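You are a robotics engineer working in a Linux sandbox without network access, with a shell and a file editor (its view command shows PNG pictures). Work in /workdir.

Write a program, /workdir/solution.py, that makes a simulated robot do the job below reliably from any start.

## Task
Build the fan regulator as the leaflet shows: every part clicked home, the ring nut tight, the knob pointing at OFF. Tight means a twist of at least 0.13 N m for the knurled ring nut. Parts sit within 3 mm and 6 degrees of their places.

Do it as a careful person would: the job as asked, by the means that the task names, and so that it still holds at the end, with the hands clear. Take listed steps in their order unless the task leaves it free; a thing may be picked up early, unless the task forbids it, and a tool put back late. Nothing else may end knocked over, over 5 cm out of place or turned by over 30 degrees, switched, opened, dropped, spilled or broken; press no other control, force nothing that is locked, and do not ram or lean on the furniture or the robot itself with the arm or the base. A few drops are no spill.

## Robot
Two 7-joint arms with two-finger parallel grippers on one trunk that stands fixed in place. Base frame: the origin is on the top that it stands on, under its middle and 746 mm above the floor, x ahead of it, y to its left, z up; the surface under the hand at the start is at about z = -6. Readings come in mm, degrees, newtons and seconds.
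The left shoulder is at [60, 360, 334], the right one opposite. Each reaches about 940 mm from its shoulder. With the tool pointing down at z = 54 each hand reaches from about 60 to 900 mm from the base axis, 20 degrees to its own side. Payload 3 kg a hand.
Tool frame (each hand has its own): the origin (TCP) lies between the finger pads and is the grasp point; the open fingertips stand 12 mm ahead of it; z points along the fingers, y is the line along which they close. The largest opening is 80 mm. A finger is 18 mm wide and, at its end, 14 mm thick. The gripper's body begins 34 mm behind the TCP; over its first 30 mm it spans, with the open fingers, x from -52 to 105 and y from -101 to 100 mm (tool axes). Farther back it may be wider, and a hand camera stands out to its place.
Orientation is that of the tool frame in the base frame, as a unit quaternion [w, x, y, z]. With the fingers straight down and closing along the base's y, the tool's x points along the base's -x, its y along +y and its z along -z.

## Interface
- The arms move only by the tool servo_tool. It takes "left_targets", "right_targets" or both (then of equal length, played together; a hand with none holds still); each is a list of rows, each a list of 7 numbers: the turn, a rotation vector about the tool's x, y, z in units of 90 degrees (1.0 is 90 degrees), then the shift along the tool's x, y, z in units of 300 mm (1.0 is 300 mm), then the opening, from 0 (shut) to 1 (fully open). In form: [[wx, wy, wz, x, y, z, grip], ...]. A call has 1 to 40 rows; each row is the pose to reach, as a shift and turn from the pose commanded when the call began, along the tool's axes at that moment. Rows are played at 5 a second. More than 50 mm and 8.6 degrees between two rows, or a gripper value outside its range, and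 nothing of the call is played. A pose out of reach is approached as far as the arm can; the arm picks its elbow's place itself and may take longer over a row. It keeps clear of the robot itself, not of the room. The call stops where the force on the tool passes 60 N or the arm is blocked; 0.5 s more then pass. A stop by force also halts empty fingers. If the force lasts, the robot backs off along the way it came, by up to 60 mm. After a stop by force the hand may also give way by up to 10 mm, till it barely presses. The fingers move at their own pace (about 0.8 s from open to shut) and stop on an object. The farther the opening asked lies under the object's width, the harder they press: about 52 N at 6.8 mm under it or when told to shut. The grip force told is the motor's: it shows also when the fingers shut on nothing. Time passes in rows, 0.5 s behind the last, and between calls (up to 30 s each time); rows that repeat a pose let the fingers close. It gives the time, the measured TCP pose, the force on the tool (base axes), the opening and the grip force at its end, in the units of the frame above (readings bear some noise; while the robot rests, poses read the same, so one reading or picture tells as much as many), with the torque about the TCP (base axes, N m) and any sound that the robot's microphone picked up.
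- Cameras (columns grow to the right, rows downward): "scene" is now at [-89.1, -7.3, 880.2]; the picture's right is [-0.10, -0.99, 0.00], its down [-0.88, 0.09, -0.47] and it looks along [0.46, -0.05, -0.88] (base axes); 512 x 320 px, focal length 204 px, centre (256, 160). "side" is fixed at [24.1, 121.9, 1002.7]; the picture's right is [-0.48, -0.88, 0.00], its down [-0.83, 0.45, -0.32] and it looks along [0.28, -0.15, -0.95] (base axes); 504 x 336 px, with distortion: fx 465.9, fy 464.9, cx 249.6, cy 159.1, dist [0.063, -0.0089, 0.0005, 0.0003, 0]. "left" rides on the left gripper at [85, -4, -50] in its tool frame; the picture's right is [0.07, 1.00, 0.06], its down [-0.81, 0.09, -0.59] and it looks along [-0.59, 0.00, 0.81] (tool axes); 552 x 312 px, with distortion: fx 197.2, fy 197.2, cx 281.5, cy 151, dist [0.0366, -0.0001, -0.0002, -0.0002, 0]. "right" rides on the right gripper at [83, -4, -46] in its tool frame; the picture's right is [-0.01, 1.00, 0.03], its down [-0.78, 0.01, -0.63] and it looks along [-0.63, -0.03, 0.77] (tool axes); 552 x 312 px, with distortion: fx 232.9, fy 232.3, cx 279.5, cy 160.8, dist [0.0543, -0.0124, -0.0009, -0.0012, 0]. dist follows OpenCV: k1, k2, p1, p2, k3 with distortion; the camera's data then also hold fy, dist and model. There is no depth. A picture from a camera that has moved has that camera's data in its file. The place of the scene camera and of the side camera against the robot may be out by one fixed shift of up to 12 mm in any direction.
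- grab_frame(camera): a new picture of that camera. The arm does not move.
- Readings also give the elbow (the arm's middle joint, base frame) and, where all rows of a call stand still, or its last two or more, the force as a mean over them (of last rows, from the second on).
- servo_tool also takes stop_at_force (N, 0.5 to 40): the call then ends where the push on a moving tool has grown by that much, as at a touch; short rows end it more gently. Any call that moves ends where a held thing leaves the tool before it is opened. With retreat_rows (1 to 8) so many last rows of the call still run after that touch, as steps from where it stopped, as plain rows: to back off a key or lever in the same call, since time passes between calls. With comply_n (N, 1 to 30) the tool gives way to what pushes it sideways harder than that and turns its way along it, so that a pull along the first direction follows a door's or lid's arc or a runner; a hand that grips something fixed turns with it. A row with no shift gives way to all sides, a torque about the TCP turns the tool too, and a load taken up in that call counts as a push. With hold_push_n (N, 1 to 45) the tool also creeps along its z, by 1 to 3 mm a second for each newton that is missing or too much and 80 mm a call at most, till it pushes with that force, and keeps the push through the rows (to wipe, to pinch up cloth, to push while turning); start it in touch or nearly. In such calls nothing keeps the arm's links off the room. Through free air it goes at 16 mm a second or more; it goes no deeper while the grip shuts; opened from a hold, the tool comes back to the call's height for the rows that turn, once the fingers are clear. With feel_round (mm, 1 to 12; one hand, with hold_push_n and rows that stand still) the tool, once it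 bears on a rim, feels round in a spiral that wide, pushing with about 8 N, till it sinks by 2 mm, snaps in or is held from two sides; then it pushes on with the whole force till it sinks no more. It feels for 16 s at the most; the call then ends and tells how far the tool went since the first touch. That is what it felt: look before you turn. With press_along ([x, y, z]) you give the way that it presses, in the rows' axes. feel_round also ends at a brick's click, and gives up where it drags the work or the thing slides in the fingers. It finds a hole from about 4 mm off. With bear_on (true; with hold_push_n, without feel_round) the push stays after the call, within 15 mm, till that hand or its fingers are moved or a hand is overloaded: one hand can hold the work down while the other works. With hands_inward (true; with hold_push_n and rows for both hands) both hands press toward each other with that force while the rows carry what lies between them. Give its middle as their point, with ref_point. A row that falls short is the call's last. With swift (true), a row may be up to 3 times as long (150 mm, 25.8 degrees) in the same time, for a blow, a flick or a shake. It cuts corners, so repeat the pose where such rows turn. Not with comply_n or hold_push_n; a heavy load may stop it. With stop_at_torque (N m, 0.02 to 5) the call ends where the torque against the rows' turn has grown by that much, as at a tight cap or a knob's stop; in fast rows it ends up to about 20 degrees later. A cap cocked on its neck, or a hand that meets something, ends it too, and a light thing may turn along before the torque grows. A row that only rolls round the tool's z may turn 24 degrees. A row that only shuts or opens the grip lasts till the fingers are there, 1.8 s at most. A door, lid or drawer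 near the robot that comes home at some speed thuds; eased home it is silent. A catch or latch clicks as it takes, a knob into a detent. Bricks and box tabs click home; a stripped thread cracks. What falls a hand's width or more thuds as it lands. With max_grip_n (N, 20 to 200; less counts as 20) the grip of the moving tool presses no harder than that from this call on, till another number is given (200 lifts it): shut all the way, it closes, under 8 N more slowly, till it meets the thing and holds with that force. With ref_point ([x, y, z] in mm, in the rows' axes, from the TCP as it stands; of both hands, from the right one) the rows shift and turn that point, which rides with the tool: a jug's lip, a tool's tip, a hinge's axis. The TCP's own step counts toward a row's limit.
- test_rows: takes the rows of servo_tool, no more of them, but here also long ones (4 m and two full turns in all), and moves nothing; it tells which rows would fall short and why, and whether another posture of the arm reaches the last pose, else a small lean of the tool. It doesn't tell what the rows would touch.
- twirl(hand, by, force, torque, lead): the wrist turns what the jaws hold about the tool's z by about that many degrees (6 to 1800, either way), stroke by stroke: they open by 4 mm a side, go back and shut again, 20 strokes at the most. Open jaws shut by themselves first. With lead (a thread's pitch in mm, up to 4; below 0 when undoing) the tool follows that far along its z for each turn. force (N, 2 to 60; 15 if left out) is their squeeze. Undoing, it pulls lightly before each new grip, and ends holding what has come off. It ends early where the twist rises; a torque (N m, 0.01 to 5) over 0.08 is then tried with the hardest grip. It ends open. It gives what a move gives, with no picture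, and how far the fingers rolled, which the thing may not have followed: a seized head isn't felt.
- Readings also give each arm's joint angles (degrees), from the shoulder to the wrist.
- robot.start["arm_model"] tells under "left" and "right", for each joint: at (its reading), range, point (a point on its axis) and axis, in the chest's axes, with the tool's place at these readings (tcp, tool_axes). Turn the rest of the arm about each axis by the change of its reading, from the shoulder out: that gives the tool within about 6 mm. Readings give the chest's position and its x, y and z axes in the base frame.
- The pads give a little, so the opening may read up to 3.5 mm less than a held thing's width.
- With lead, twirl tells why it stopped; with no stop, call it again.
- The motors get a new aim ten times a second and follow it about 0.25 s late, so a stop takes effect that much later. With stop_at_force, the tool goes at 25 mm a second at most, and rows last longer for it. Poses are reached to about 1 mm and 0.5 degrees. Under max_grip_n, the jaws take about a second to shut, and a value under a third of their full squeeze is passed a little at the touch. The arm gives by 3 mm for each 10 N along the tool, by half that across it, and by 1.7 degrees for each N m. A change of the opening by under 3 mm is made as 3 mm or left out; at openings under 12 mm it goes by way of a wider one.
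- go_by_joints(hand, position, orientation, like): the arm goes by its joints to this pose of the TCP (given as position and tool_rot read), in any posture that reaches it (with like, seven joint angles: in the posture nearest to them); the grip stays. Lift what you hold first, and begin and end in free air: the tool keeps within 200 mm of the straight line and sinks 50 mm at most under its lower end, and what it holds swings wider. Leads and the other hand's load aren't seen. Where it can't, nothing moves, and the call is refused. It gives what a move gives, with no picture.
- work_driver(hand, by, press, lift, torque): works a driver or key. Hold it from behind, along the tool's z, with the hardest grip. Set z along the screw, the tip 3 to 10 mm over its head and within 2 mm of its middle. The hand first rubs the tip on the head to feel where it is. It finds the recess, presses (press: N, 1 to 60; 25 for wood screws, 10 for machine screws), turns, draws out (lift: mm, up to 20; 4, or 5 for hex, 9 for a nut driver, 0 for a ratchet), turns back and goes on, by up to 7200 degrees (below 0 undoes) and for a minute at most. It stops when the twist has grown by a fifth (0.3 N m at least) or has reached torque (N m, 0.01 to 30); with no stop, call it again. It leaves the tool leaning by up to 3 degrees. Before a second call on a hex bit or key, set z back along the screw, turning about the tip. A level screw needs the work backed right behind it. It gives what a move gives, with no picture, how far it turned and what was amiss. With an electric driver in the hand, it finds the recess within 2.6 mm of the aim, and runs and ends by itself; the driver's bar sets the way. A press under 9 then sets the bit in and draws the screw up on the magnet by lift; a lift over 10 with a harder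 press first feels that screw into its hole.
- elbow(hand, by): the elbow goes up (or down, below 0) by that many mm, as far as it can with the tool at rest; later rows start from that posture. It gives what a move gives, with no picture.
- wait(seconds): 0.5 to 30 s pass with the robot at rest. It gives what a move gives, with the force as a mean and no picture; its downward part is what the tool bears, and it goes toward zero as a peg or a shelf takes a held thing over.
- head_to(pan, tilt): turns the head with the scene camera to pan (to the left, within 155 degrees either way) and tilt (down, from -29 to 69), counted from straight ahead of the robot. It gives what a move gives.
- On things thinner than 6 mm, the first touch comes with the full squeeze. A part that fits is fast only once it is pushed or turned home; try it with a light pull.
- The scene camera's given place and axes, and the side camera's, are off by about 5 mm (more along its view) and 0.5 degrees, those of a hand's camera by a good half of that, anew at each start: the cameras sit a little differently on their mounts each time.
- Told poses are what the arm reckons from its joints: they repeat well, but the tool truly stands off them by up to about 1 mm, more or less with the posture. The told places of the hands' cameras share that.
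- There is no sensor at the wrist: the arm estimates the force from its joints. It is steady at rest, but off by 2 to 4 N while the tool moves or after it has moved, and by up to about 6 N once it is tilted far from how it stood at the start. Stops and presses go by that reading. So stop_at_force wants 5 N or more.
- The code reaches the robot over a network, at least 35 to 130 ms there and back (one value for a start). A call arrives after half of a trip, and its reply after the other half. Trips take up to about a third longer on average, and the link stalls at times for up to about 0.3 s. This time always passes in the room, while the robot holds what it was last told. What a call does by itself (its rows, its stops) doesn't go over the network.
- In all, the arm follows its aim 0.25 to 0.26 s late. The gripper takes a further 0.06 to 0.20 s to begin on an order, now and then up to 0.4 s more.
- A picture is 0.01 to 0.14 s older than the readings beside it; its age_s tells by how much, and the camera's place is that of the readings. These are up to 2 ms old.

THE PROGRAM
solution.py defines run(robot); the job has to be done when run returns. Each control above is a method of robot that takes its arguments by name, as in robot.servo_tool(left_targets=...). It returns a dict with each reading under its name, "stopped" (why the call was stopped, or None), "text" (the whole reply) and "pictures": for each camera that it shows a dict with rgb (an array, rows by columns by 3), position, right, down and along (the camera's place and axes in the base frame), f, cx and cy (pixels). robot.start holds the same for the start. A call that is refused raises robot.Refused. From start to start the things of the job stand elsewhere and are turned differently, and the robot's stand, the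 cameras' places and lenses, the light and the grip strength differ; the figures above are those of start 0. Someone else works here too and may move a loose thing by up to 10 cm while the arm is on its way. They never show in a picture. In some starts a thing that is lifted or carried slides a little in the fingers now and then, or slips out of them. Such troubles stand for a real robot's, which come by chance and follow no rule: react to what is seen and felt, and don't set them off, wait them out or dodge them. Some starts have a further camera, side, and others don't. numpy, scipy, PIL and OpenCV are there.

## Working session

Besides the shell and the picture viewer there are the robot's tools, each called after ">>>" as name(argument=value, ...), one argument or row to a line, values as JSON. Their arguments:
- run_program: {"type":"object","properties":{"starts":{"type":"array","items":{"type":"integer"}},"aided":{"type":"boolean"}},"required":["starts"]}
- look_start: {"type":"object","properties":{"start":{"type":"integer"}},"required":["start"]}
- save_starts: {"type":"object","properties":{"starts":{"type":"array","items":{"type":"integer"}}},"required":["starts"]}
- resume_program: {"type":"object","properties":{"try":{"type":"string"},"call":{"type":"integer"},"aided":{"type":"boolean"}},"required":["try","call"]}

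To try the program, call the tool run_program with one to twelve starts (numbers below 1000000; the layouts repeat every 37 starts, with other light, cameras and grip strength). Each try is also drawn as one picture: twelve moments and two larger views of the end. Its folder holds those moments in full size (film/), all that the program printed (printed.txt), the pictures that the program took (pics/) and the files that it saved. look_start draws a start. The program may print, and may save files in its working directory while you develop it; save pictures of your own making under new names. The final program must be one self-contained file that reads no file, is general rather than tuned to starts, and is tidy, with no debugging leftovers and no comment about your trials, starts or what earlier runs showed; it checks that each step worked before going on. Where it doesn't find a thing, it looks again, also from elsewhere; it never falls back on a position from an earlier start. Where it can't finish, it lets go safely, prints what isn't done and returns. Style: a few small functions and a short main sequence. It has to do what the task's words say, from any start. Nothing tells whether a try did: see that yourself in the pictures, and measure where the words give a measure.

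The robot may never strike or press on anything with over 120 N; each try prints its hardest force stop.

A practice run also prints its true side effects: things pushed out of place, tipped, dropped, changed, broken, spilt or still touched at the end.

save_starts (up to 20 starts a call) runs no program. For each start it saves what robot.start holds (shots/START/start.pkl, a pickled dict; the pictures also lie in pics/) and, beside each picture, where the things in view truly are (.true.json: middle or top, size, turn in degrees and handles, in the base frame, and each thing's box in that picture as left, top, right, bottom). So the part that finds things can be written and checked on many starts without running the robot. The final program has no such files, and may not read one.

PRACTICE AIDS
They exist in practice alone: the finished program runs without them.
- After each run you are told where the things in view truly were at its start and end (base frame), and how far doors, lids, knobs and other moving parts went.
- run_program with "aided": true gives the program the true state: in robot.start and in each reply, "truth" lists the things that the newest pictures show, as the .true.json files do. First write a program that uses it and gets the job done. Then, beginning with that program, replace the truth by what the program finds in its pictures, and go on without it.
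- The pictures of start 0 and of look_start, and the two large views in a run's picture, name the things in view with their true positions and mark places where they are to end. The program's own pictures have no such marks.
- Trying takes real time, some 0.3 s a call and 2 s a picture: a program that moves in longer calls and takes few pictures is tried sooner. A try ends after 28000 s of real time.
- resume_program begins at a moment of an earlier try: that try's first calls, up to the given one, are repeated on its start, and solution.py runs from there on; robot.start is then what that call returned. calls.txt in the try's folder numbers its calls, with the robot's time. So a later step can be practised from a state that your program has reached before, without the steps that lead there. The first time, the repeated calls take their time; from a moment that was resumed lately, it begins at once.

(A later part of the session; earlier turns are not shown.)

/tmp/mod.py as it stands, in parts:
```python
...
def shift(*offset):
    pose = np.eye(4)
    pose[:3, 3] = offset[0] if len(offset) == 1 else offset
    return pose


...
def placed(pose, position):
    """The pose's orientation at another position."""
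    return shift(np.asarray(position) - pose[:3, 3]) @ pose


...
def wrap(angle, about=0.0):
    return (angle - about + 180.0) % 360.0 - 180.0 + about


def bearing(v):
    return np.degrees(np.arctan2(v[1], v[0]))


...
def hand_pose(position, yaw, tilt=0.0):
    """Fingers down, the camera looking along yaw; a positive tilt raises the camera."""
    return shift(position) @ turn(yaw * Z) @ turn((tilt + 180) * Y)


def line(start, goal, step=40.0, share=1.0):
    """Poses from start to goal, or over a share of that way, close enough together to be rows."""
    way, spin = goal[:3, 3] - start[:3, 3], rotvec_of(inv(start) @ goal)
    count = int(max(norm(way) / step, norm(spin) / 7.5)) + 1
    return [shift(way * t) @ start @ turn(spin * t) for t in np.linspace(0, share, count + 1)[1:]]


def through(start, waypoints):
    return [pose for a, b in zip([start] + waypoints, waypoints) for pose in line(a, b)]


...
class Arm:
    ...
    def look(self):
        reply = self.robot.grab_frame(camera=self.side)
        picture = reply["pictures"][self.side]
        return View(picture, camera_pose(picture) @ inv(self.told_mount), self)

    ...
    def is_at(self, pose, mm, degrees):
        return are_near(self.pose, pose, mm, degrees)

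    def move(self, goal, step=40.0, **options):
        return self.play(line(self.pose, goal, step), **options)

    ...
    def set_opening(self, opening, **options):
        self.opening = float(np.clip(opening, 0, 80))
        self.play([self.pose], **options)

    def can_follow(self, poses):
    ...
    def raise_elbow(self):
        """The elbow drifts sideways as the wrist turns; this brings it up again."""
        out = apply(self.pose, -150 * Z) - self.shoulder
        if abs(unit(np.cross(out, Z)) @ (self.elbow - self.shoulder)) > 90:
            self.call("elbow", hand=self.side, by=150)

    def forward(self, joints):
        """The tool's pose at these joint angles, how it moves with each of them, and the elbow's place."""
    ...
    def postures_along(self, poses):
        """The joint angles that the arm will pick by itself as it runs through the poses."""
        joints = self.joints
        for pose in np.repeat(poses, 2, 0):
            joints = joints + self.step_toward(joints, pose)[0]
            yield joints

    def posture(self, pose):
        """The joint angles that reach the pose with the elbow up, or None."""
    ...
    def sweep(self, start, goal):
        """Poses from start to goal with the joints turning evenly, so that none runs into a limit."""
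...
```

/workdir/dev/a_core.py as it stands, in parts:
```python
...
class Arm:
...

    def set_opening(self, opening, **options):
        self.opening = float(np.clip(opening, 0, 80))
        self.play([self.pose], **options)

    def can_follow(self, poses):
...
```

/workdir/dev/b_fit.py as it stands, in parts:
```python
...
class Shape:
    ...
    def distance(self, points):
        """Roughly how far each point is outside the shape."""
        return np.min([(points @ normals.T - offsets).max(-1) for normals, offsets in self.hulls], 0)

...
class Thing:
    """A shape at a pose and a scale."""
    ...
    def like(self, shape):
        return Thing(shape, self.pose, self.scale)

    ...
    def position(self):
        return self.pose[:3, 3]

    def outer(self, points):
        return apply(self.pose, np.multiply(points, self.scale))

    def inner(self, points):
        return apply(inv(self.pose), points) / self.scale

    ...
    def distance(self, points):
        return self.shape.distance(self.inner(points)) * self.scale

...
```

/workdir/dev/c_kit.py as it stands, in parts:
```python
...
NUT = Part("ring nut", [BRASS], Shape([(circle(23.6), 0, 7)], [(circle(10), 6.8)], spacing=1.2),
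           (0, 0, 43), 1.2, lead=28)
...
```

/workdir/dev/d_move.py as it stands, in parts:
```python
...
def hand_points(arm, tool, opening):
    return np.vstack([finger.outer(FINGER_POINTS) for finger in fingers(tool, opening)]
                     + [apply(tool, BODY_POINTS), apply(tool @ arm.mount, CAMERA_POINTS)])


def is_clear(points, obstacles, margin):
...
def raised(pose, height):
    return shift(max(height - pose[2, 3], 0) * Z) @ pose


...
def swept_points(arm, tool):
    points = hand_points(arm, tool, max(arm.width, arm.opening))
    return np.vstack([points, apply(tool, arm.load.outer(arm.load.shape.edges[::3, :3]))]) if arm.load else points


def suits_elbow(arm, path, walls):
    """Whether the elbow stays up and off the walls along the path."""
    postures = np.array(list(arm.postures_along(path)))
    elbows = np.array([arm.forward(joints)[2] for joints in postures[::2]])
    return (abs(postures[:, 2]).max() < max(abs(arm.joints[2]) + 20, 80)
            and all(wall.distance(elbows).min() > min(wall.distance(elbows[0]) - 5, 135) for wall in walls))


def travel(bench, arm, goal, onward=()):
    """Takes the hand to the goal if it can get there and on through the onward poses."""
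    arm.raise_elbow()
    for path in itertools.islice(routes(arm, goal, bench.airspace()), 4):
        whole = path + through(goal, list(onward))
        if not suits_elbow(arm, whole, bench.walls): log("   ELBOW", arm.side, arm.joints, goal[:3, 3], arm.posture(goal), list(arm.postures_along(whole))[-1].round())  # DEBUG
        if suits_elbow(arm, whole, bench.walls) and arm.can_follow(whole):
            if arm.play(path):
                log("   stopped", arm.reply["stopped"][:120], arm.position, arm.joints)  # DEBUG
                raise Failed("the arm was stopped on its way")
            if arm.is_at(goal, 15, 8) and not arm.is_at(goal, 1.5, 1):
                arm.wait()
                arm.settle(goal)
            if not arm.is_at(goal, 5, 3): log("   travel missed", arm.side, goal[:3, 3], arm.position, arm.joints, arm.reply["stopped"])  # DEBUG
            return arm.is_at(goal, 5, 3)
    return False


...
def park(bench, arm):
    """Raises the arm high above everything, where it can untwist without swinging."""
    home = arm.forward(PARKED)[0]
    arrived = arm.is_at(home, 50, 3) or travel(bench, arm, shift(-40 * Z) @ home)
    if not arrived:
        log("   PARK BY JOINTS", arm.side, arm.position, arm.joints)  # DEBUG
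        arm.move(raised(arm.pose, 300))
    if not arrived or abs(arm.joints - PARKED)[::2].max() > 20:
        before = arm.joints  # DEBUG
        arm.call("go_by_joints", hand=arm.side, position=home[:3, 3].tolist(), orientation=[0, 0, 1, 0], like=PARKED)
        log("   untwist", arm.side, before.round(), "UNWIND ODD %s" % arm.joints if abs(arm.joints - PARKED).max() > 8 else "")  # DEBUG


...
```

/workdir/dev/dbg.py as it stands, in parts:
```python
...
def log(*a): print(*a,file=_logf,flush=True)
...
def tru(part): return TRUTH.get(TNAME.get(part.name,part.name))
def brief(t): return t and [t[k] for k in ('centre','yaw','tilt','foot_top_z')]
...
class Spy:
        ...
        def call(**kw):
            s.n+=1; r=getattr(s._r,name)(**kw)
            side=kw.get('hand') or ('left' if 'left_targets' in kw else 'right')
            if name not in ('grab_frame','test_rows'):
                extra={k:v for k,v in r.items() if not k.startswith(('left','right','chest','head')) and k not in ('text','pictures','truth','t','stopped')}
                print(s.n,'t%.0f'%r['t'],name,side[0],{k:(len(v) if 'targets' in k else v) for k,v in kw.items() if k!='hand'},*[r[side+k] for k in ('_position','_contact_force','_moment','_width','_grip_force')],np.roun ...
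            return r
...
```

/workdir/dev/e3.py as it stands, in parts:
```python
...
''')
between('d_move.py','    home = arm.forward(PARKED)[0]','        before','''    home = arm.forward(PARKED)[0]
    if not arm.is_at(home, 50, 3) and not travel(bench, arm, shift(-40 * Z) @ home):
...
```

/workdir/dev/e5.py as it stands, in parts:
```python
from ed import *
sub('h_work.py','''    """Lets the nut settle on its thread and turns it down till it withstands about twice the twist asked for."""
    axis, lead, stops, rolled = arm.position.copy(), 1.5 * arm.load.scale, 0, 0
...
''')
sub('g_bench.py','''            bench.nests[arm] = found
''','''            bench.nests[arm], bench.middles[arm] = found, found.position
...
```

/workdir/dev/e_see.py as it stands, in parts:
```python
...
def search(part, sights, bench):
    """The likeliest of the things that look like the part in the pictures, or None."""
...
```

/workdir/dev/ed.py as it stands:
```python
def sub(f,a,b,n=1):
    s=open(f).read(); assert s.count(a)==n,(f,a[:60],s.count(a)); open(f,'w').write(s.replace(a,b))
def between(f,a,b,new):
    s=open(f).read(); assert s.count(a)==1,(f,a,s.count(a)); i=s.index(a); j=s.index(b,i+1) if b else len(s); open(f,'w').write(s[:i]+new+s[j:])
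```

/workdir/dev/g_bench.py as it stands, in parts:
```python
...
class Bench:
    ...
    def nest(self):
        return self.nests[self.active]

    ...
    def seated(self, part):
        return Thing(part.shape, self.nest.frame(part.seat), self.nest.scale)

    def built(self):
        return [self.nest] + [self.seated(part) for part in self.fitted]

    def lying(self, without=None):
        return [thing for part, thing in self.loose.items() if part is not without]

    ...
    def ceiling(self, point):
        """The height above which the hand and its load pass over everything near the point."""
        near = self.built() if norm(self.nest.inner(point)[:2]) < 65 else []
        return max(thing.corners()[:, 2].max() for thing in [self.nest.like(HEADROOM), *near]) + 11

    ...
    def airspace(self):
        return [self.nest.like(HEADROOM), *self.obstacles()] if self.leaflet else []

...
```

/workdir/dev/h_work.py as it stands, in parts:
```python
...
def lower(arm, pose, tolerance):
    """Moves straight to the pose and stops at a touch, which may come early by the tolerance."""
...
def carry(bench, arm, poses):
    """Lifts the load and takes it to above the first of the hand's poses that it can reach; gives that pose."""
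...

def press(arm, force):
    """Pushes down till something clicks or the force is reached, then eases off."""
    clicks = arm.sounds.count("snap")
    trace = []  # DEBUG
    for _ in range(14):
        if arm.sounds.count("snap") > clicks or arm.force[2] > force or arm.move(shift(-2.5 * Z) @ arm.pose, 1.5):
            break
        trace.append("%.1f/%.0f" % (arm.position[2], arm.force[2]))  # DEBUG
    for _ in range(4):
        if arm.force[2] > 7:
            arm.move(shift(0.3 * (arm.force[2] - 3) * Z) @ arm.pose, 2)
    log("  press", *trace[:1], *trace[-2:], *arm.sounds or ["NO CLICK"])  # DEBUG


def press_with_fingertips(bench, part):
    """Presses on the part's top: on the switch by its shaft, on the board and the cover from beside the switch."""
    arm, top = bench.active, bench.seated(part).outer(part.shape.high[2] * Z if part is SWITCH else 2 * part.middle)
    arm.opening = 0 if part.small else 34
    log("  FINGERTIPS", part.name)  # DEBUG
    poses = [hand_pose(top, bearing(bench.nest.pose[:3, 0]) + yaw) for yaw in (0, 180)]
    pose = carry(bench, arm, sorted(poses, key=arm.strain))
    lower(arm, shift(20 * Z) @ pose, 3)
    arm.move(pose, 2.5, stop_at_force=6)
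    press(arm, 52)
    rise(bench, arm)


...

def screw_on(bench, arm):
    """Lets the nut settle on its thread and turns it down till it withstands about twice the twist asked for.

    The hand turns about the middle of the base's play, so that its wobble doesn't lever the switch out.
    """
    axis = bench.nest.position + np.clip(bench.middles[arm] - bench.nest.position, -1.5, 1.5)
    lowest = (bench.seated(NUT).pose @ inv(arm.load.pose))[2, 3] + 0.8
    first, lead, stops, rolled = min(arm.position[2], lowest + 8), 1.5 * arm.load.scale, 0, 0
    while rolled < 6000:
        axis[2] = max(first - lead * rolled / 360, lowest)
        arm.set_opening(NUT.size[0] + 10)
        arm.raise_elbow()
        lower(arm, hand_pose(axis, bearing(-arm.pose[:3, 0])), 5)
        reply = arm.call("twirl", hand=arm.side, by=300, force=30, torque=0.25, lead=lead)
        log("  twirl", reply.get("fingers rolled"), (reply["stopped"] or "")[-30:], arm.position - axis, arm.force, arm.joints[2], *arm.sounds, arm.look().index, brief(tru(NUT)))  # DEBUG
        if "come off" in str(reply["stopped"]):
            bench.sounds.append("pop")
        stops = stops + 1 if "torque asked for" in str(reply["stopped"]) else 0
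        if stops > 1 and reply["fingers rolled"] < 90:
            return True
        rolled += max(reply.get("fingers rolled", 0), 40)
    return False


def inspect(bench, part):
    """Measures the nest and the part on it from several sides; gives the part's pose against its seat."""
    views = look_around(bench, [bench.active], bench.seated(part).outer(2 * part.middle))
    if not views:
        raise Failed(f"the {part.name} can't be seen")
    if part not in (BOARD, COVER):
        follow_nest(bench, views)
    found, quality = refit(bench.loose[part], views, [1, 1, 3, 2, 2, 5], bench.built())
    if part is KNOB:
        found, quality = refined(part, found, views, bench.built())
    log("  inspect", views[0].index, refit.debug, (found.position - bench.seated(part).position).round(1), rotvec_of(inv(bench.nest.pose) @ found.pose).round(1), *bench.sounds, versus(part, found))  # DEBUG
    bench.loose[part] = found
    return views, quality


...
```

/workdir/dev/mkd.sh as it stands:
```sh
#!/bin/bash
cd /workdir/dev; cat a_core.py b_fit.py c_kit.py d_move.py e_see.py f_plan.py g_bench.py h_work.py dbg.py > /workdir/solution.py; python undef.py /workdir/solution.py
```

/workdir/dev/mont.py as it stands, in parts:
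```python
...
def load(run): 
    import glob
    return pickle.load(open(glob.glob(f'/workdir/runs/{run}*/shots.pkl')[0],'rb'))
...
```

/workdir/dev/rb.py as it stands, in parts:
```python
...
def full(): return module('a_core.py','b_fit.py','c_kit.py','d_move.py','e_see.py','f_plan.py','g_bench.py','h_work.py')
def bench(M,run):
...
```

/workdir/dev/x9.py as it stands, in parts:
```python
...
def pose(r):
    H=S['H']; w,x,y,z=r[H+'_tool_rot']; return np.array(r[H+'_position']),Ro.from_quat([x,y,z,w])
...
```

```bash
cd /workdir/dev; cat > pk.py <<'E'
from rb import *
import re
M=full()
for run in ['051_start1008','051_start1002']:
    import tru as TR
    V,survey,B=bench(M,run); arms={a.side[0]:a for a in B.arms}
    B.walls=[M.Thing(M.WALLS,B.nest.pose)]
    bad=0;n=0;worst=0
    for l in open('/workdir/runs/%s/spy.txt'%run):
        m=re.search(r'\[(-?\d+(?:, -?\d+){6})\]',l); a=arms[l.split()[3]]
        q=np.array([int(x) for x in m.group(1).split(',')],float)
        if not (abs(q[2])>45 or q[0]>75): continue
        a.joints=q; a.pose=a.forward(q)[0]
        if a.pose[2,3]<65 or a.pose[2,3]>250: continue
        n+=1
        P=np.array(list(a.postures_along(M.line(a.pose,M.shift(60*M.Z)@a.pose))))
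        P2=np.array(list(a.postures_along(M.line(a.pose,M.raised(a.pose,300)))))
        lo=1e9; ld=1e9; el=1e9
        for j in np.linspace(P[-1],M.PARKED,25):
            T,_,e=a.forward(j); pts=M.hand_points(a,T,80); lo=min(lo,pts[:,2].min()); ld=min(ld,B.leaflet.like(M.LEAFLET_ROOM).distance(pts).min()); el=min(el,e[2])
        if n%3==0 or lo<100 or ld<40: print(l.split()[0],q,'j3 after 60: %.0f after 300: %.0f'%(P[-1][2],P2[-1][2]),'low %.0f leaflet %.0f elbow z %.0f'%(lo,ld,el))
E
export OMP_NUM_THREADS=1; timeout 500 python pk.py
```

```text
76 [   7.   35.   48.  127.  -45.   37. -123.] j3 after 60: 57 after 300: 92 low 130 leaflet 27 elbow z 592
257 [ 80.  22. -24. 133.  18.  28.  71.] j3 after 60: -29 after 300: -32 low 137 leaflet 128 elbow z 624
453 [ -10.   19.   55.  154.   42.   14. -120.] j3 after 60: 67 after 300: 49 low 118 leaflet 98 elbow z 650
467 [-16.   7.  62. 166. -31.  12. -74.] j3 after 60: 117 after 300: 138 low 126 leaflet 8 elbow z 635
482 [  2.  30.  50. 131. -41.  36.  -3.] j3 after 60: 61 after 300: 117 low 147 leaflet 35 elbow z 611
495 [  4.  30.  48. 132. -42.  35.  -2.] j3 after 60: 59 after 300: 78 low 136 leaflet 32 elbow z 611
541 [ 85.  37. -14. 111. -29.  72. -30.] j3 after 60: -15 after 300: -16 low 118 leaflet 107 elbow z 569
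551 [ 76.  19. -16. 138.  14.  24.  14.] j3 after 60: -20 after 300: -22 low 130 leaflet 130 elbow z 632
590 [ 72.  19. -64. 157.  51.  22.  50.] j3 after 60: -107 after 300: -133 low 126 leaflet -0 elbow z 639
592 [ 56.  12. -52. 159.  33.  17.  63.] j3 after 60: -65 after 300: -43 low 119 leaflet 100 elbow z 651
776 [  1.  29.  50. 134. -43.  33. -95.] j3 after 60: 62 after 300: 115 low 141 leaflet 35 elbow z 615
863 [ 86.  36. -16. 113. -30.  70. -31.] j3 after 60: -17 after 300: -18 low 121 leaflet 104 elbow z 573
885 [ 87.  16. -20. 146.  16.  19.  -6.] j3 after 60: -27 after 300: -27 low 123 leaflet 142 elbow z 642
910 [ 88.  10. -40. 151.  16.  22.  63.] j3 after 60: -50 after 300: -43 low 150 leaflet 105 elbow z 653
931 [ 92.  25. -29. 133.  27.  27.  41.] j3 after 60: -36 after 300: -43 low 124 leaflet 148 elbow z 619
935 [ 86.  22. -25. 133.  19.  28.  16.] j3 after 60: -30 after 300: -34 low 139 leaflet 136 elbow z 625
949 [ 96.  24. -32. 133.  26.  30.  43.] j3 after 60: -39 after 300: -45 low 132 leaflet 159 elbow z 622
954 [ 78.  12. -31. 154.  21.  17. -66.] j3 after 60: -44 after 300: -38 low 124 leaflet 62 elbow z 652
961 [ 79.   8. -33. 155.  14.  19. -60.] j3 after 60: -41 after 300: -34 low 140 leaflet 75 elbow z 653
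990 [ 83.  41. -25. 104.  26.  40. -14.] j3 after 60: -28 after 300: -34 low 122 leaflet 62 elbow z 553
995 [ 97.  12. -49. 155.  27.  19.  20.] j3 after 60: -73 after 300: -50 low 137 leaflet 107 elbow z 647
1006 [ 94.   6. -50. 154.  11.  23.   4.] j3 after 60: -57 after 300: -46 low 159 leaflet 124 elbow z 653
1018 [104.  34. -32. 119.  31.  35. -70.] j3 after 60: -37 after 300: -47 low 125 leaflet 127 elbow z 586
140 [ 82.  21. -28. 137.  22.  26.  66.] j3 after 60: -35 after 300: -39 low 132 leaflet 150 elbow z 629
381 [ 36.  73.  62.  77. -73.  63. -36.] j3 after 60: 66 after 300: 73 low 122 leaflet 79 elbow z 418
417 [ 78.  12. -27. 157. -87.  44. -17.] j3 after 60: -28 after 300: -22 low 119 leaflet 94 elbow z 652
425 [  77.    8.  -36.  156.   50.   38. -155.] j3 after 60: -40 after 300: -32 low 121 leaflet 109 elbow z 652
429 [  84.   10.  -36.  151.   10.   41. -171.] j3 after 60: -40 after 300: -35 low 123 leaflet 111 elbow z 652
438 [102.   7. -49. 165.  25.  12.  59.] j3 after 60: -64 after 300: -42 low 120 leaflet 106 elbow z 645
444 [107.   4. -56. 166.  17.  12.  65.] j3 after 60: -60 after 300: -41 low 129 leaflet 114 elbow z 645
454 [104.   7. -50. 165.  26.  12.  58.] j3 after 60: -63 after 300: -42 low 121 leaflet 109 elbow z 644
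458 [ 81.  23. -24. 131.  18.  29. -17.] j3 after 60: -29 after 300: -32 low 139 leaflet 122 elbow z 621
526 [ 83.  24. -19. 132.  17.  26.  47.] j3 after 60: -24 after 300: -27 low 123 leaflet 175 elbow z 618
533 [ 79.  23. -14. 131.  13.  27.  25.] j3 after 60: -17 after 300: -19 low 129 leaflet 176 elbow z 619
803 [ 91.  20. -35. 138.  26.  28. -48.] j3 after 60: -43 after 300: -47 low 143 leaflet 116 elbow z 634
806 [ 92.  21. -35. 138.  26.  28. -48.] j3 after 60: -44 after 300: -48 low 136 leaflet 118 elbow z 632
810 [ 91.  21. -34. 137.  27.  27. -48.] j3 after 60: -43 after 300: -47 low 141 leaflet 118 elbow z 631
822 [ 92.  19. -34. 136.  22.  30. -51.] j3 after 60: -41 after 300: -44 low 156 leaflet 131 elbow z 634
831 [ 78.  17. -24. 137.  15.  29.  71.] j3 after 60: -28 after 300: -30 low 152 leaflet 164 elbow z 636
964 [  16.   35.   54.  134.  -54.   36. -128.] j3 after 60: 66 after 300: 109 low 123 leaflet 82 elbow z 597
976 [ 90.  21. -13. 132.  -1.  34.  53.] j3 after 60: -14 after 300: -15 low 124 leaflet 231 elbow z 624
1009 [ 77.  11. -26. 150.   9.  18.  51.] j3 after 60: -33 after 300: -30 low 143 leaflet 154 elbow z 650
```

```bash
cd /workdir/dev; cat > pk.py <<'E'
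from rb import *
import re
M=full()
def routes(arm, goal, obstacles):
    hub = M.hand_pose([370, 200 * arm.sign, 0], -35 * arm.sign)
    for k,(lift, stops) in enumerate([(0, []), (40, []), (90, []), (0,[hub]), (90, [hub]), (200, []), (200, [hub]), (330, [hub])]):
        height = min(arm.position[2], goal[2, 3], 150) + lift
        corners = [M.raised(pose, height) for pose in [arm.pose, *[M.raised(s,170) for s in stops], goal]]
        across = [pose for a, b in zip(corners, corners[1:]) for pose in arm.sweep(a, b)]
        if all(M.is_clear(M.swept_points(arm, pose), obstacles, 9) for pose in across[:-1]):
            yield k,M.through(arm.pose, [corners[0], *across, goal])
for run in sys.argv[1:]:
    V,survey,B=bench(M,run); arms={a.side[0]:a for a in B.arms}
    B.walls=[M.Thing(M.WALLS,B.nest.pose)]
    for l in open('/workdir/runs/%s/spy.txt'%run):
        m=re.search(r'\[(-?\d+(?:, -?\d+){6})\]',l); a=arms[l.split()[3]]
        q=np.array([int(x) for x in m.group(1).split(',')],float)
        if not (abs(q[2])>45 or q[0]>80): continue
        a.joints=q; a.pose=a.forward(q)[0]
        if a.pose[2,3]<65 or a.pose[2,3]>250: continue
        goal=M.shift(-40*M.Z)@a.forward(M.PARKED)[0]; out=[]; ok=[]
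        for k,path in routes(a,goal,B.airspace()):
            P=np.array(list(a.postures_along(path))); E=np.array([a.forward(j)[2] for j in P[::2]])
            ok.append(M.suits_elbow(a,path,B.walls))
            out.append('%d%s:%.0f/%.0f'%(k,'+' if ok[-1] else '-',abs(P[:,2]).max(),B.walls[0].distance(E).min()))
            if ok[0]: break
        if not ok[0]: print(run[-5:],l.split()[0],a.side[0],q.astype(int),*out,flush=True)
E
export OMP_NUM_THREADS=1; for r in 051_start1008 045_start29 045_start6 051_start1001 ; do timeout 550 python pk.py $r > /tmp/pk_$r.txt & done; wait; cat /tmp/pk_*.txt; nproc
```

```text
art29 223 l [ 76   8 -58 164  32  13  47] 2-:88/291 3-:92/261 4-:88/273 5-:88/240 6-:88/201 7-:88/188
art29 248 l [120  21 -44 145  38  24 -18] 0-:91/326 1-:84/324 2+:76/321 3-:93/286 4+:76/262 5+:77/316 6+:77/180 7-:81/167
art29 252 l [129  23 -54 148  46  25  64] 0-:143/467 1-:146/459 2-:156/442 3-:151/449 4-:161/435 5-:166/428 6-:171/401 7-:177/369
art29 837 r [ -22   10   66  166  -43   13 -154] 0-:139/250 1-:142/256 2-:146/199 3-:144/234 4-:150/199 5-:153/119 6-:161/119 7-:169/104
art29 890 r [116  46 -46 110  47  45  43] 0-:88/212 1-:141/312 2-:138/355 3-:145/365 4-:147/359 5-:142/349 6-:155/346 7-:88/52
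art29 1071 l [ -17   22   56  154  -54   22 -202] 0-:133/304 1-:133/298 2-:134/292 3-:133/198 4-:133/188 5-:134/272 6-:133/144 7-:140/156
art29 1073 l [ -17   22   56  154  -54   22 -202] 0-:133/304 1-:133/298 2-:134/292 3-:133/198 4-:133/188 5-:134/272 6-:133/144 7-:140/156
art29 1074 l [ -12   19   52  154  -49   20 -206] 0-:132/310 1-:133/303 2-:133/295 3-:133/210 4-:133/196 5-:134/276 6-:133/146 7-:140/156
art29 1075 l [ -12   19   52  155  -49   20 -206] 0-:132/309 1-:133/302 2-:133/295 3-:133/209 4-:133/195 5-:134/274 6-:133/146 7-:141/155
art29 1076 l [ -15   20   54  154  -51   21 -204] 0-:133/307 1-:133/301 2-:133/293 3-:133/204 4-:133/193 5-:134/274 6-:133/145 7-:140/156
art29 1077 l [ -16   21   55  154  -53   21 -203] 0-:133/305 1-:133/299 2-:133/293 3-:133/201 4-:133/191 5-:134/273 6-:133/144 7-:140/156
art29 1093 l [ -10   19   50  154  -49   20 -206] 0-:132/312 1-:133/305 2-:133/297 3-:133/214 4-:133/199 5-:134/279 6-:133/148 7-:139/156
tart6 98 r [ 86  54 -20  82  31  28  51] 0-:43/132 1-:44/131 2-:45/130 3-:41/108 4-:43/91 5-:46/126 6-:41/8 7-:41/-16
tart6 123 r [ 88  34 -24 114  23  36  50] 0-:44/128 1-:45/127 2-:46/123 3-:43/105 4-:45/94 5-:47/118 6-:43/3 7-:43/-27
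tart6 287 r [ 85  29 -20 121  18  34  16] 0-:42/132 1-:43/130 2-:43/128 3-:40/110 4-:41/104 5-:43/125 6-:37/24 7-:39/-6
tart6 288 r [ 96  32 -32 119  28  36  74] 0-:51/118 1-:53/113 2-:54/109 3-:50/85 4-:54/58 5-:56/100 6-:50/-36 7-:47/-56
tart6 291 r [ 82  51 -24  85  24  49  51] 0-:43/132 1-:44/132 2-:44/131 3-:42/107 4-:43/105 5-:44/129 6-:40/21 7-:40/-9
tart6 325 r [ 81  16 -26 149  22  18  30] 0-:46/125 1-:47/122 2-:48/117 3-:45/100 4-:51/84 5-:45/110 6-:46/-1 7-:44/-34
tart6 326 r [ 89  18 -33 147  30  20  59] 0-:53/114 1-:56/107 2-:59/97 3-:52/82 4-:62/47 5-:53/85 6-:55/-47 7-:54/-67
tart6 345 r [ 83   5 -24 164  12  11 -13] 0-:41/131 1-:40/131 2-:39/128 3-:39/112 4-:42/107 5-:38/57 6-:36/31 7-:37/0
tart6 348 r [ 98   7 -39 164  21  11  68] 0-:59/102 1-:64/85 2-:58/72 3-:60/54 4-:71/-1 5-:61/24 6-:61/-69 7-:61/-77
tart6 378 r [ 90  39 -26 105  24  42  51] 0-:47/125 1-:47/124 2-:48/121 3-:45/99 4-:47/86 5-:49/118 6-:43/-1 7-:43/-28
tart6 469 r [110  29 -28 127  27  30  61] 0-:55/111 1-:56/107 2-:57/102 3-:53/76 4-:58/63 5-:57/92 6-:53/-36 7-:48/-65
tart6 478 r [ 96  11 -33 158  26  14  38] 0-:55/110 1-:57/101 2-:57/91 3-:56/69 4-:65/34 5-:55/69 6-:55/-47 7-:55/-66
tart6 481 r [ 97  11 -34 158  27  14  37] 0-:57/108 1-:59/100 2-:58/90 3-:57/66 4-:66/30 5-:57/67 6-:57/-49 7-:57/-68
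tart6 482 r [ 97  11 -34 158  27  14  37] 0-:57/108 1-:59/100 2-:58/90 3-:57/66 4-:66/30 5-:57/67 6-:57/-49 7-:57/-68
tart6 483 r [ 97  11 -34 158  27  14  37] 0-:57/108 1-:59/100 2-:58/90 3-:57/66 4-:66/30 5-:57/67 6-:57/-49 7-:57/-68
tart6 485 r [ 89  11 -28 156  21  15  12] 0-:49/121 1-:49/116 2-:49/112 3-:48/91 4-:53/78 5-:44/96 6-:46/-5 7-:44/-34
tart6 520 r [ 90  17 -34 148  30  20  58] 0-:54/113 1-:57/106 2-:59/95 3-:52/80 4-:63/43 5-:54/83 6-:55/-49 7-:54/-67
tart6 523 r [ 91  17 -34 148  29  20  60] 0-:54/113 1-:57/105 2-:59/94 3-:53/79 4-:63/41 5-:54/83 6-:56/-50 7-:54/-68
tart6 527 r [ 91  15 -35 149  27  20  62] 0-:53/113 1-:56/104 2-:58/95 3-:52/80 4-:63/39 5-:52/83 6-:54/-51 7-:52/-66
tart6 546 r [ 91  28 -27 124  23  33  54] 0-:47/123 1-:48/121 2-:49/117 3-:46/98 4-:49/77 5-:50/110 6-:46/-14 7-:45/-40
tart6 547 r [ 94  29 -31 124  26  34  74] 0-:50/120 1-:51/116 2-:53/111 3-:49/90 4-:53/65 5-:54/101 6-:50/-34 7-:47/-56
tart6 550 r [102  12 -27 155  21  15  55] 0-:52/112 1-:53/103 2-:54/95 3-:52/80 4-:62/46 5-:49/86 6-:54/-43 7-:48/-66
t1001 491 l [117  23 -47 144  42  25  34] 0-:84/331 1-:90/327 2-:148/465 3-:93/283 4-:150/462 5-:157/450 6-:162/444 7-:167/421
t1001 833 l [ -25   23   71  159  -60   25 -138] 0-:138/358 1-:139/360 2-:141/330 3-:141/329 4-:144/330 5-:146/262 6-:153/258 7-:161/242
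t1008 467 r [-16   7  62 166 -31  12 -74] 0-:87/304 1-:137/184 2-:139/151 3-:140/156 4-:140/151 5-:143/73 6-:145/73 7-:152/59
t1008 590 l [ 72  19 -64 157  51  22  50] 0-:137/540 1-:138/543 2-:140/533 3-:142/529 4-:145/523 5-:144/523 6-:149/513 7-:153/508
1
```

```bash
cd /workdir/dev; mkdir -p old/v52; cp [a-h]_*.py dbg.py old/v52/; cat > e53.py <<'E'
from ed import *
sub('g_bench.py','''        near = self.built() if norm(self.nest.inner(point)[:2]) < 65 else []
''','''        near = [thing for thing in self.built() + self.lying() if norm((thing.position - point)[:2]) < 65]
''')
between('d_move.py','def suits_elbow','            if arm.play(path):','''def suits_elbow(arm, path, walls, twist):
    """Whether the elbow stays off the walls along the path, and the upper arm within this twist."""
    postures = np.array(list(arm.postures_along(path)))
    elbows = np.array([arm.forward(joints)[2] for joints in postures[::2]])
    return (abs(postures[:, 2]).max() < max(abs(arm.joints[2]) + 20, twist)
            and all(wall.distance(elbows).min() > min(wall.distance(elbows[0]) - 5, 135) for wall in walls))


def travel(bench, arm, goal, onward=(), twist=80):
    """Takes the hand to the goal if it can get there and on through the onward poses."""
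    arm.raise_elbow()
    for path in itertools.islice(routes(arm, goal, bench.airspace()), 4):
        whole = path + through(goal, list(onward))
        if not suits_elbow(arm, whole, bench.walls, twist): log("   ELBOW", twist, arm.side, arm.joints, goal[:3, 3], arm.posture(goal), list(arm.postures_along(whole))[-1].round())  # DEBUG
        if suits_elbow(arm, whole, bench.walls, twist) and arm.can_follow(whole):
            if twist > 80: log("   PARK TWISTED", arm.side, arm.joints)  # DEBUG
''')
between('d_move.py','    arrived = arm.is_at(home','    if not arrived or abs','''    arrived = arm.is_at(home, 50, 3) or any(travel(bench, arm, shift(-40 * Z) @ home, (), twist) for twist in (80, 160))
    if not arrived:
        log("   PARK BY JOINTS", arm.side, arm.position, arm.joints)  # DEBUG
        path = line(arm.pose, raised(arm.pose, 300))
        arm.play(path if suits_elbow(arm, path, bench.walls, 160) else path[:2])
''')
between('h_work.py','def press(arm, force)','    for _ in range(4):\n        if arm.force[2] > 7','''def press(arm, force):
    """Pushes down till something clicks or the force is reached, then eases off. The arm gives 0.3 mm a newton."""
    clicks = arm.sounds.count("snap")
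    trace = []  # DEBUG
    for _ in range(15):
        step = min(0.3 * (force + 4 - arm.force[2]), 2.5)
        if arm.sounds.count("snap") > clicks or arm.force[2] > force or arm.move(shift(-step * Z) @ arm.pose, 1.5):
            break
        trace.append("%.1f/%.0f" % (arm.position[2], arm.force[2]))  # DEBUG
''')
between('h_work.py','def press_with_fingertips','    pose = carry(bench, arm, sorted','''def press_with_fingertips(bench, part):
    """Presses on the part's top: on the switch's shaft with one finger, on the board and the cover from beside it."""
    arm, top = bench.active, bench.seated(part).outer([0, 5, part.shape.high[2]] if part is SWITCH else 2 * part.middle)
    arm.opening = 0 if part.small else 34
    log("  FINGERTIPS", part.name)  # DEBUG
    poses = [hand_pose(top, bearing(bench.nest.pose[:3, 0]) + yaw) for yaw in (0, 180)]
''')
between('h_work.py','def screw_on','def inspect','''def wind_back(arm, pose):
    """Opens the jaws and turns them round the nut to the pose."""
    arm.set_opening(NUT.size[0] + 8, max_grip_n=200)
    arm.play(arm.sweep(arm.pose, placed(pose, arm.position)))
    arm.raise_elbow()
    lower(arm, pose, 5)


def holds_twist(arm, pose, lead):
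    """Twists the nut with about twice the torque asked for; tells whether it withstands that."""
    wind_back(arm, pose)
    reply = arm.call("twirl", hand=arm.side, by=80, force=30, torque=0.25, lead=lead)
    log("  twirl", reply.get("fingers rolled"), (reply["stopped"] or "")[-30:], arm.position - pose[:3, 3], arm.force, arm.joints[2], *arm.sounds, arm.look().index, brief(tru(NUT)))  # DEBUG
    if "come off" in str(reply["stopped"]):
        arm.sounds.append("pop")
    return "torque asked for" in str(reply["stopped"])


def screw_on(bench, arm):
    """Lets the nut settle on its thread, runs it down and tightens it; tells whether it is tight.

    The grip is light, and the hand turns about the middle of the base's play, so as not to lever the switch out.
    """
    def hand(roll, ahead=0.0):
        height = max(first - lead * rolled / 360, lowest) - ahead
        return hand_pose([*axis[:2], height], bearing(axis - arm.shoulder) - 45 * arm.sign - roll)

    play = bench.middles[arm] - bench.nest.position
    axis = bench.nest.position + np.clip(play, -1.5, 1.5) * (norm(play[:2]) < 2.8)
    lowest = (bench.seated(NUT).pose @ inv(arm.load.pose))[2, 3] + 0.8
    first, lead, rolled = min(arm.position[2], lowest + 8), 1.5 * arm.load.scale, 0
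    for _ in range(30):
        wind_back(arm, hand(-105))
        arm.set_opening(0, max_grip_n=20)
        resisted = arm.play(arm.sweep(arm.pose, hand(105, 0.8 * lead)), stop_at_torque=0.15)
        rolled += wrap(bearing((inv(hand(-105)) @ arm.pose)[:3, 0]), 105)
        log("  stroke %.0f" % rolled, (arm.reply["stopped"] or "")[:70], arm.position - hand(0)[:3, 3], arm.force, arm.width, arm.joints[::2], *arm.sounds, arm.look().index, brief(tru(NUT)))  # DEBUG
        if (resisted or rolled > 3000) and all(holds_twist(arm, hand(0), lead) for _ in range(2)):
            return True
    return False


''')
E
python e53.py; cat only_nut.py; cat only.py; cat x_nut.py | head -50; grep twirl /workdir/runs/051_start1001/log.txt /workdir/runs/045_start6/log.txt | cut -c1-260
```

```text
def build(bench):
    for arm in bench.arms:
        arm.move(placed(arm.pose, np.clip(arm.position, [0, -900, 300], [540, 900, 900])))
        park(bench, arm)
    take_stock(bench, find_bench(bench))
    TAG[0]='ring nut'
    for _ in range(4): advance(bench,NUT)
def mount(*a):
    log("FINAL GRASP"); raise SystemError
def build(bench):
    for arm in bench.arms:
        lifted = raised(arm.pose, 320)
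        arm.play(through(arm.pose, [lifted, shift(min(540 - lifted[0, 3], 0) * X) @ lifted]))
        park(bench, arm)
    take_stock(bench, find_bench(bench))
    TAG[0]=ONLY.name
    for _ in range(5): advance(bench,ONLY)
def mount(*a):
    log("FINAL GRASP"); raise SystemError
import numpy as np
from scipy.spatial.transform import Rotation as Ro
f=open('log.txt','w')
def log(*a): print(*a,file=f,flush=True)
S={}
def pose(r):
    w,x,y,z=r['left_tool_rot']; return np.array(r['left_position']),Ro.from_quat([x,y,z,w])
def go(robot,p,R,step,grip=0,**kw):
    p0,R0=pose(S['r']); d=R0.inv().apply(p-p0); w=(R0.inv()*R).as_rotvec(degrees=True)
    n=int(max(np.linalg.norm(d)/step,np.linalg.norm(w)/8))+1
    S['r']=r=robot.servo_tool(left_targets=[[*(w*(k+1)/n/90),*(d*(k+1)/n/300),grip] for k in range(n)],**kw); return r
def run(robot):
    S['r']=robot.start; top,R0=pose(robot.start); rng=np.random.default_rng(0); Z=np.array([0,0,1.])
    top=top-10*Z-[0.4,0.2,0]
    for k in range(32):
        step,grip=[(2.4,200),(0.6,200),(5,200),(1.2,200)][k%4]
        if k%4==0: yaw=rng.uniform(-60,100); off=np.r_[rng.uniform(-.7,.7,2),0]
        R=R0*Ro.from_rotvec([0,0,yaw],degrees=True)
        go(robot,top+off,R,5,max_grip_n=grip); go(robot,top+off,R,5)
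        if abs(S['r']['left_joint angles'][2])>25: S['r']=robot.elbow(hand='left',by=100); go(robot,top+off,R,5)
        r=go(robot,top+off-15*Z,R,step,stop_at_force=6); h=r.get('heard'); out=[k,step,grip,round(yaw),np.round(r['left_position']-top,1),r['left_contact_force'],r['left_grip_force'],r['left_width'],h]
        if h:
            r=go(robot,pose(r)[0]+3*Z,R,1.5); out+=['lift',r['left_position'][2],r.get('heard')]
            for _ in range(8):
                r=go(robot,pose(r)[0]-2.5*Z,R,1.5)
                if r.get('heard') or r['left_contact_force'][2]>40: break
            out+=['press',r['left_contact_force'][2],r['left_position'][2],r.get('heard')]
            for _ in range(3):
                if r['left_contact_force'][2]>6: r=go(robot,pose(r)[0]+0.3*(r['left_contact_force'][2]-3)*Z,R,2)
        S['r']=r=robot.twirl(hand='left',by=-720,lead=-1.4,force=30); out+=['undo',r.get('fingers rolled'),(r['stopped'] or '')[:20],r.get('heard'),r['left_width']]
        log(*out)
        for _ in range(3):
            if 'come off' not in (r['stopped'] or ''):
                S['r']=r=robot.twirl(hand='left',by=-720,lead=-1.4,force=30); log('  again',r.get('fingers rolled'),(r['stopped'] or '')[:20],r.get('heard'),r['left_width'])
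        low=pose(r); r=go(robot,top,pose(r)[1],3); r.get('heard') and log('  rise',r['heard'])
        for _ in range(3):
            if r['left_width']<15:
                log('  lost',r['stopped'],r.get('heard')); go(robot,top,low[1],3,grip=0.5); go(robot,top,low[1],3,grip=0.5); go(robot,top-8*Z,low[1],3,grip=0.5); S['r']=r=robot.twirl(hand='left',by=-720,lead=-1.4,force=30); r=go(robot,top,pose(r)[1],3)
        if k%4==3:
            r=robot.grab_frame(camera='left'); log('   ',[(t['name'][-6:],t['centre'],t['yaw'],t['tilt']) for t in r['truth'] if t['name'] in('knurled ring nut','rotary switch')])
/workdir/runs/051_start1001/log.txt:  twirl 300.0  [-0.07 -0.32 -1.26] [ 1.   1.8 -2.5] 33.6 127 None
/workdir/runs/051_start1001/log.txt:  twirl 300.0  [-0.37 -0.02 -0.85] [ 1.6  1.8 -1.5] 26.8 128 None
/workdir/runs/051_start1001/log.txt:  twirl 300.0  [-0.27 -0.22 -1.63] [ 1.3  2.6 -2.8] 48.1 129 None
/workdir/runs/051_start1001/log.txt:  twirl 300.0  [ 0.53  0.08 -0.92] [ 0.9  2.6 -3.4] 35.2 130 None
/workdir/runs/051_start1001/log.txt:  twirl 300.0  [ 0.03 -0.22 -1.51] [ 0.7  2.8 -2.5] 26.5 131 None
/workdir/runs/051_start1001/log.txt:  twirl 300.0  [-0.07  0.28 -1.9 ] [ 1.7  2.4 -1.3] 47.9 132 None
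/workdir/runs/051_start1001/log.txt:  twirl 196.0 t rose to the torque asked for [-0.27 -0.32 -0.99] [ 0.6  3.  -2.5] 27.0 133 None
/workdir/runs/051_start1001/log.txt:  twirl 2.0 t rose to the torque asked for [-0.07 -0.42 -0.26] [ 2.   2.8 -1. ] 27.6 134 None
/workdir/runs/045_start6/log.txt:  twirl 60.0 f its thread and is still held [-2.6   2.7   0.27] [-0.8  1.   0.1] -0.6 pop 124 [[310.0, 181.0, 58.0], -72.0, 0, [55.0, 62.0]]
/workdir/runs/045_start6/log.txt:  twirl 300.0  [ 2.   2.5 -0.6] [-1.   0.3  0.7] 11.5 pop snap 125 [[310.0, 181.0, 57.0], -12.0, 0, [54.0, 61.0]]
/workdir/runs/045_start6/log.txt:  twirl 300.0  [ 2.3   2.8  -0.63] [-0.2  0.  -0.8] -9.9 pop snap 126 [[310.0, 181.0, 56.0], 49.0, 0, [52.0, 59.0]]
/workdir/runs/045_start6/log.txt:  twirl 300.0  [ 1.2   2.6  -0.16] [0.  1.4 0.6] 1.0 pop snap 127 [[309.0, 181.0, 55.0], 107.0, 0, [51.0, 58.0]]
/workdir/runs/045_start6/log.txt:  twirl 300.0  [ 1.8   3.1  -0.89] [-1.5  1.3  0.6] 9.4 pop snap 128 [[309.0, 181.0, 54.0], 167.0, 0, [50.0, 57.0]]
/workdir/runs/045_start6/log.txt:  twirl 300.0  [ 2.5   2.8  -0.92] [-1.1  0.7 -0.9] -10.4 pop snap 129 [[310.0, 181.0, 52.0], -133.0, 0, [49.0, 56.0]]
/workdir/runs/045_start6/log.txt:  twirl 300.0  [ 1.8   2.9  -0.05] [-0.6  0.9 -0.3] 0.6 pop snap 130 [[310.0, 181.0, 51.0], -76.0, 0, [48.0, 55.0]]
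/workdir/runs/045_start6/log.txt:  twirl 300.0  [ 2.1   3.   -1.28] [-0.6  0.6  0.1] 10.3 pop snap 131 [[309.0, 181.0, 50.0], -16.0, 0, [46.0, 54.0]]
/workdir/runs/045_start6/log.txt:  twirl 63.0 f its thread and is still held [ 2.1   2.6  -0.43] [-1.6  1.1  0. ] -4.0 pop snap 132 [[309.0, 181.0, 50.0], -64.0, 0, [46.0, 53.0]]
/workdir/runs/045_start6/log.txt:  twirl 2.0 t rose to the torque asked for [ 0.9   3.3  -0.53] [-0.9  0.7 -0.3] -6.6 pop snap 133 [[310.0, 181.0, 50.0], -70.0, 0, [46.0, 53.0]]
/workdir/runs/045_start6/log.txt:  twirl 12.0 t rose to the torque asked for [1.1  3.7  0.27] [0.1 0.2 0.5] 23.8 pop snap 134 [[310.0, 181.0, 50.0], -73.0, 0, [46.0, 53.0]]
```

```bash
cd /workdir/dev; cat > e54.py <<'E'
from ed import *
sub('a_core.py','''    def set_opening(self, opening, **options):
        self.opening = float(np.clip(opening, 0, 80))
        self.play([self.pose], **options)
''','''    def set_opening(self, opening, most_squeeze=200):
        self.opening = float(np.clip(opening, 0, 80))
        self.play([self.pose], max_grip_n=most_squeeze)
''')
sub('h_work.py','arm.set_opening(NUT.size[0] + 8, max_grip_n=200)','arm.set_opening(NUT.size[0] + 8)')
sub('h_work.py','arm.set_opening(0, max_grip_n=20)','arm.set_opening(0, most_squeeze=20)')
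E
python e54.py; ./mkd.sh; grep -n "def wind_back" /workdir/solution.py
```

```text
unused __getattr__
unused os
1571:def wind_back(arm, pose):
```

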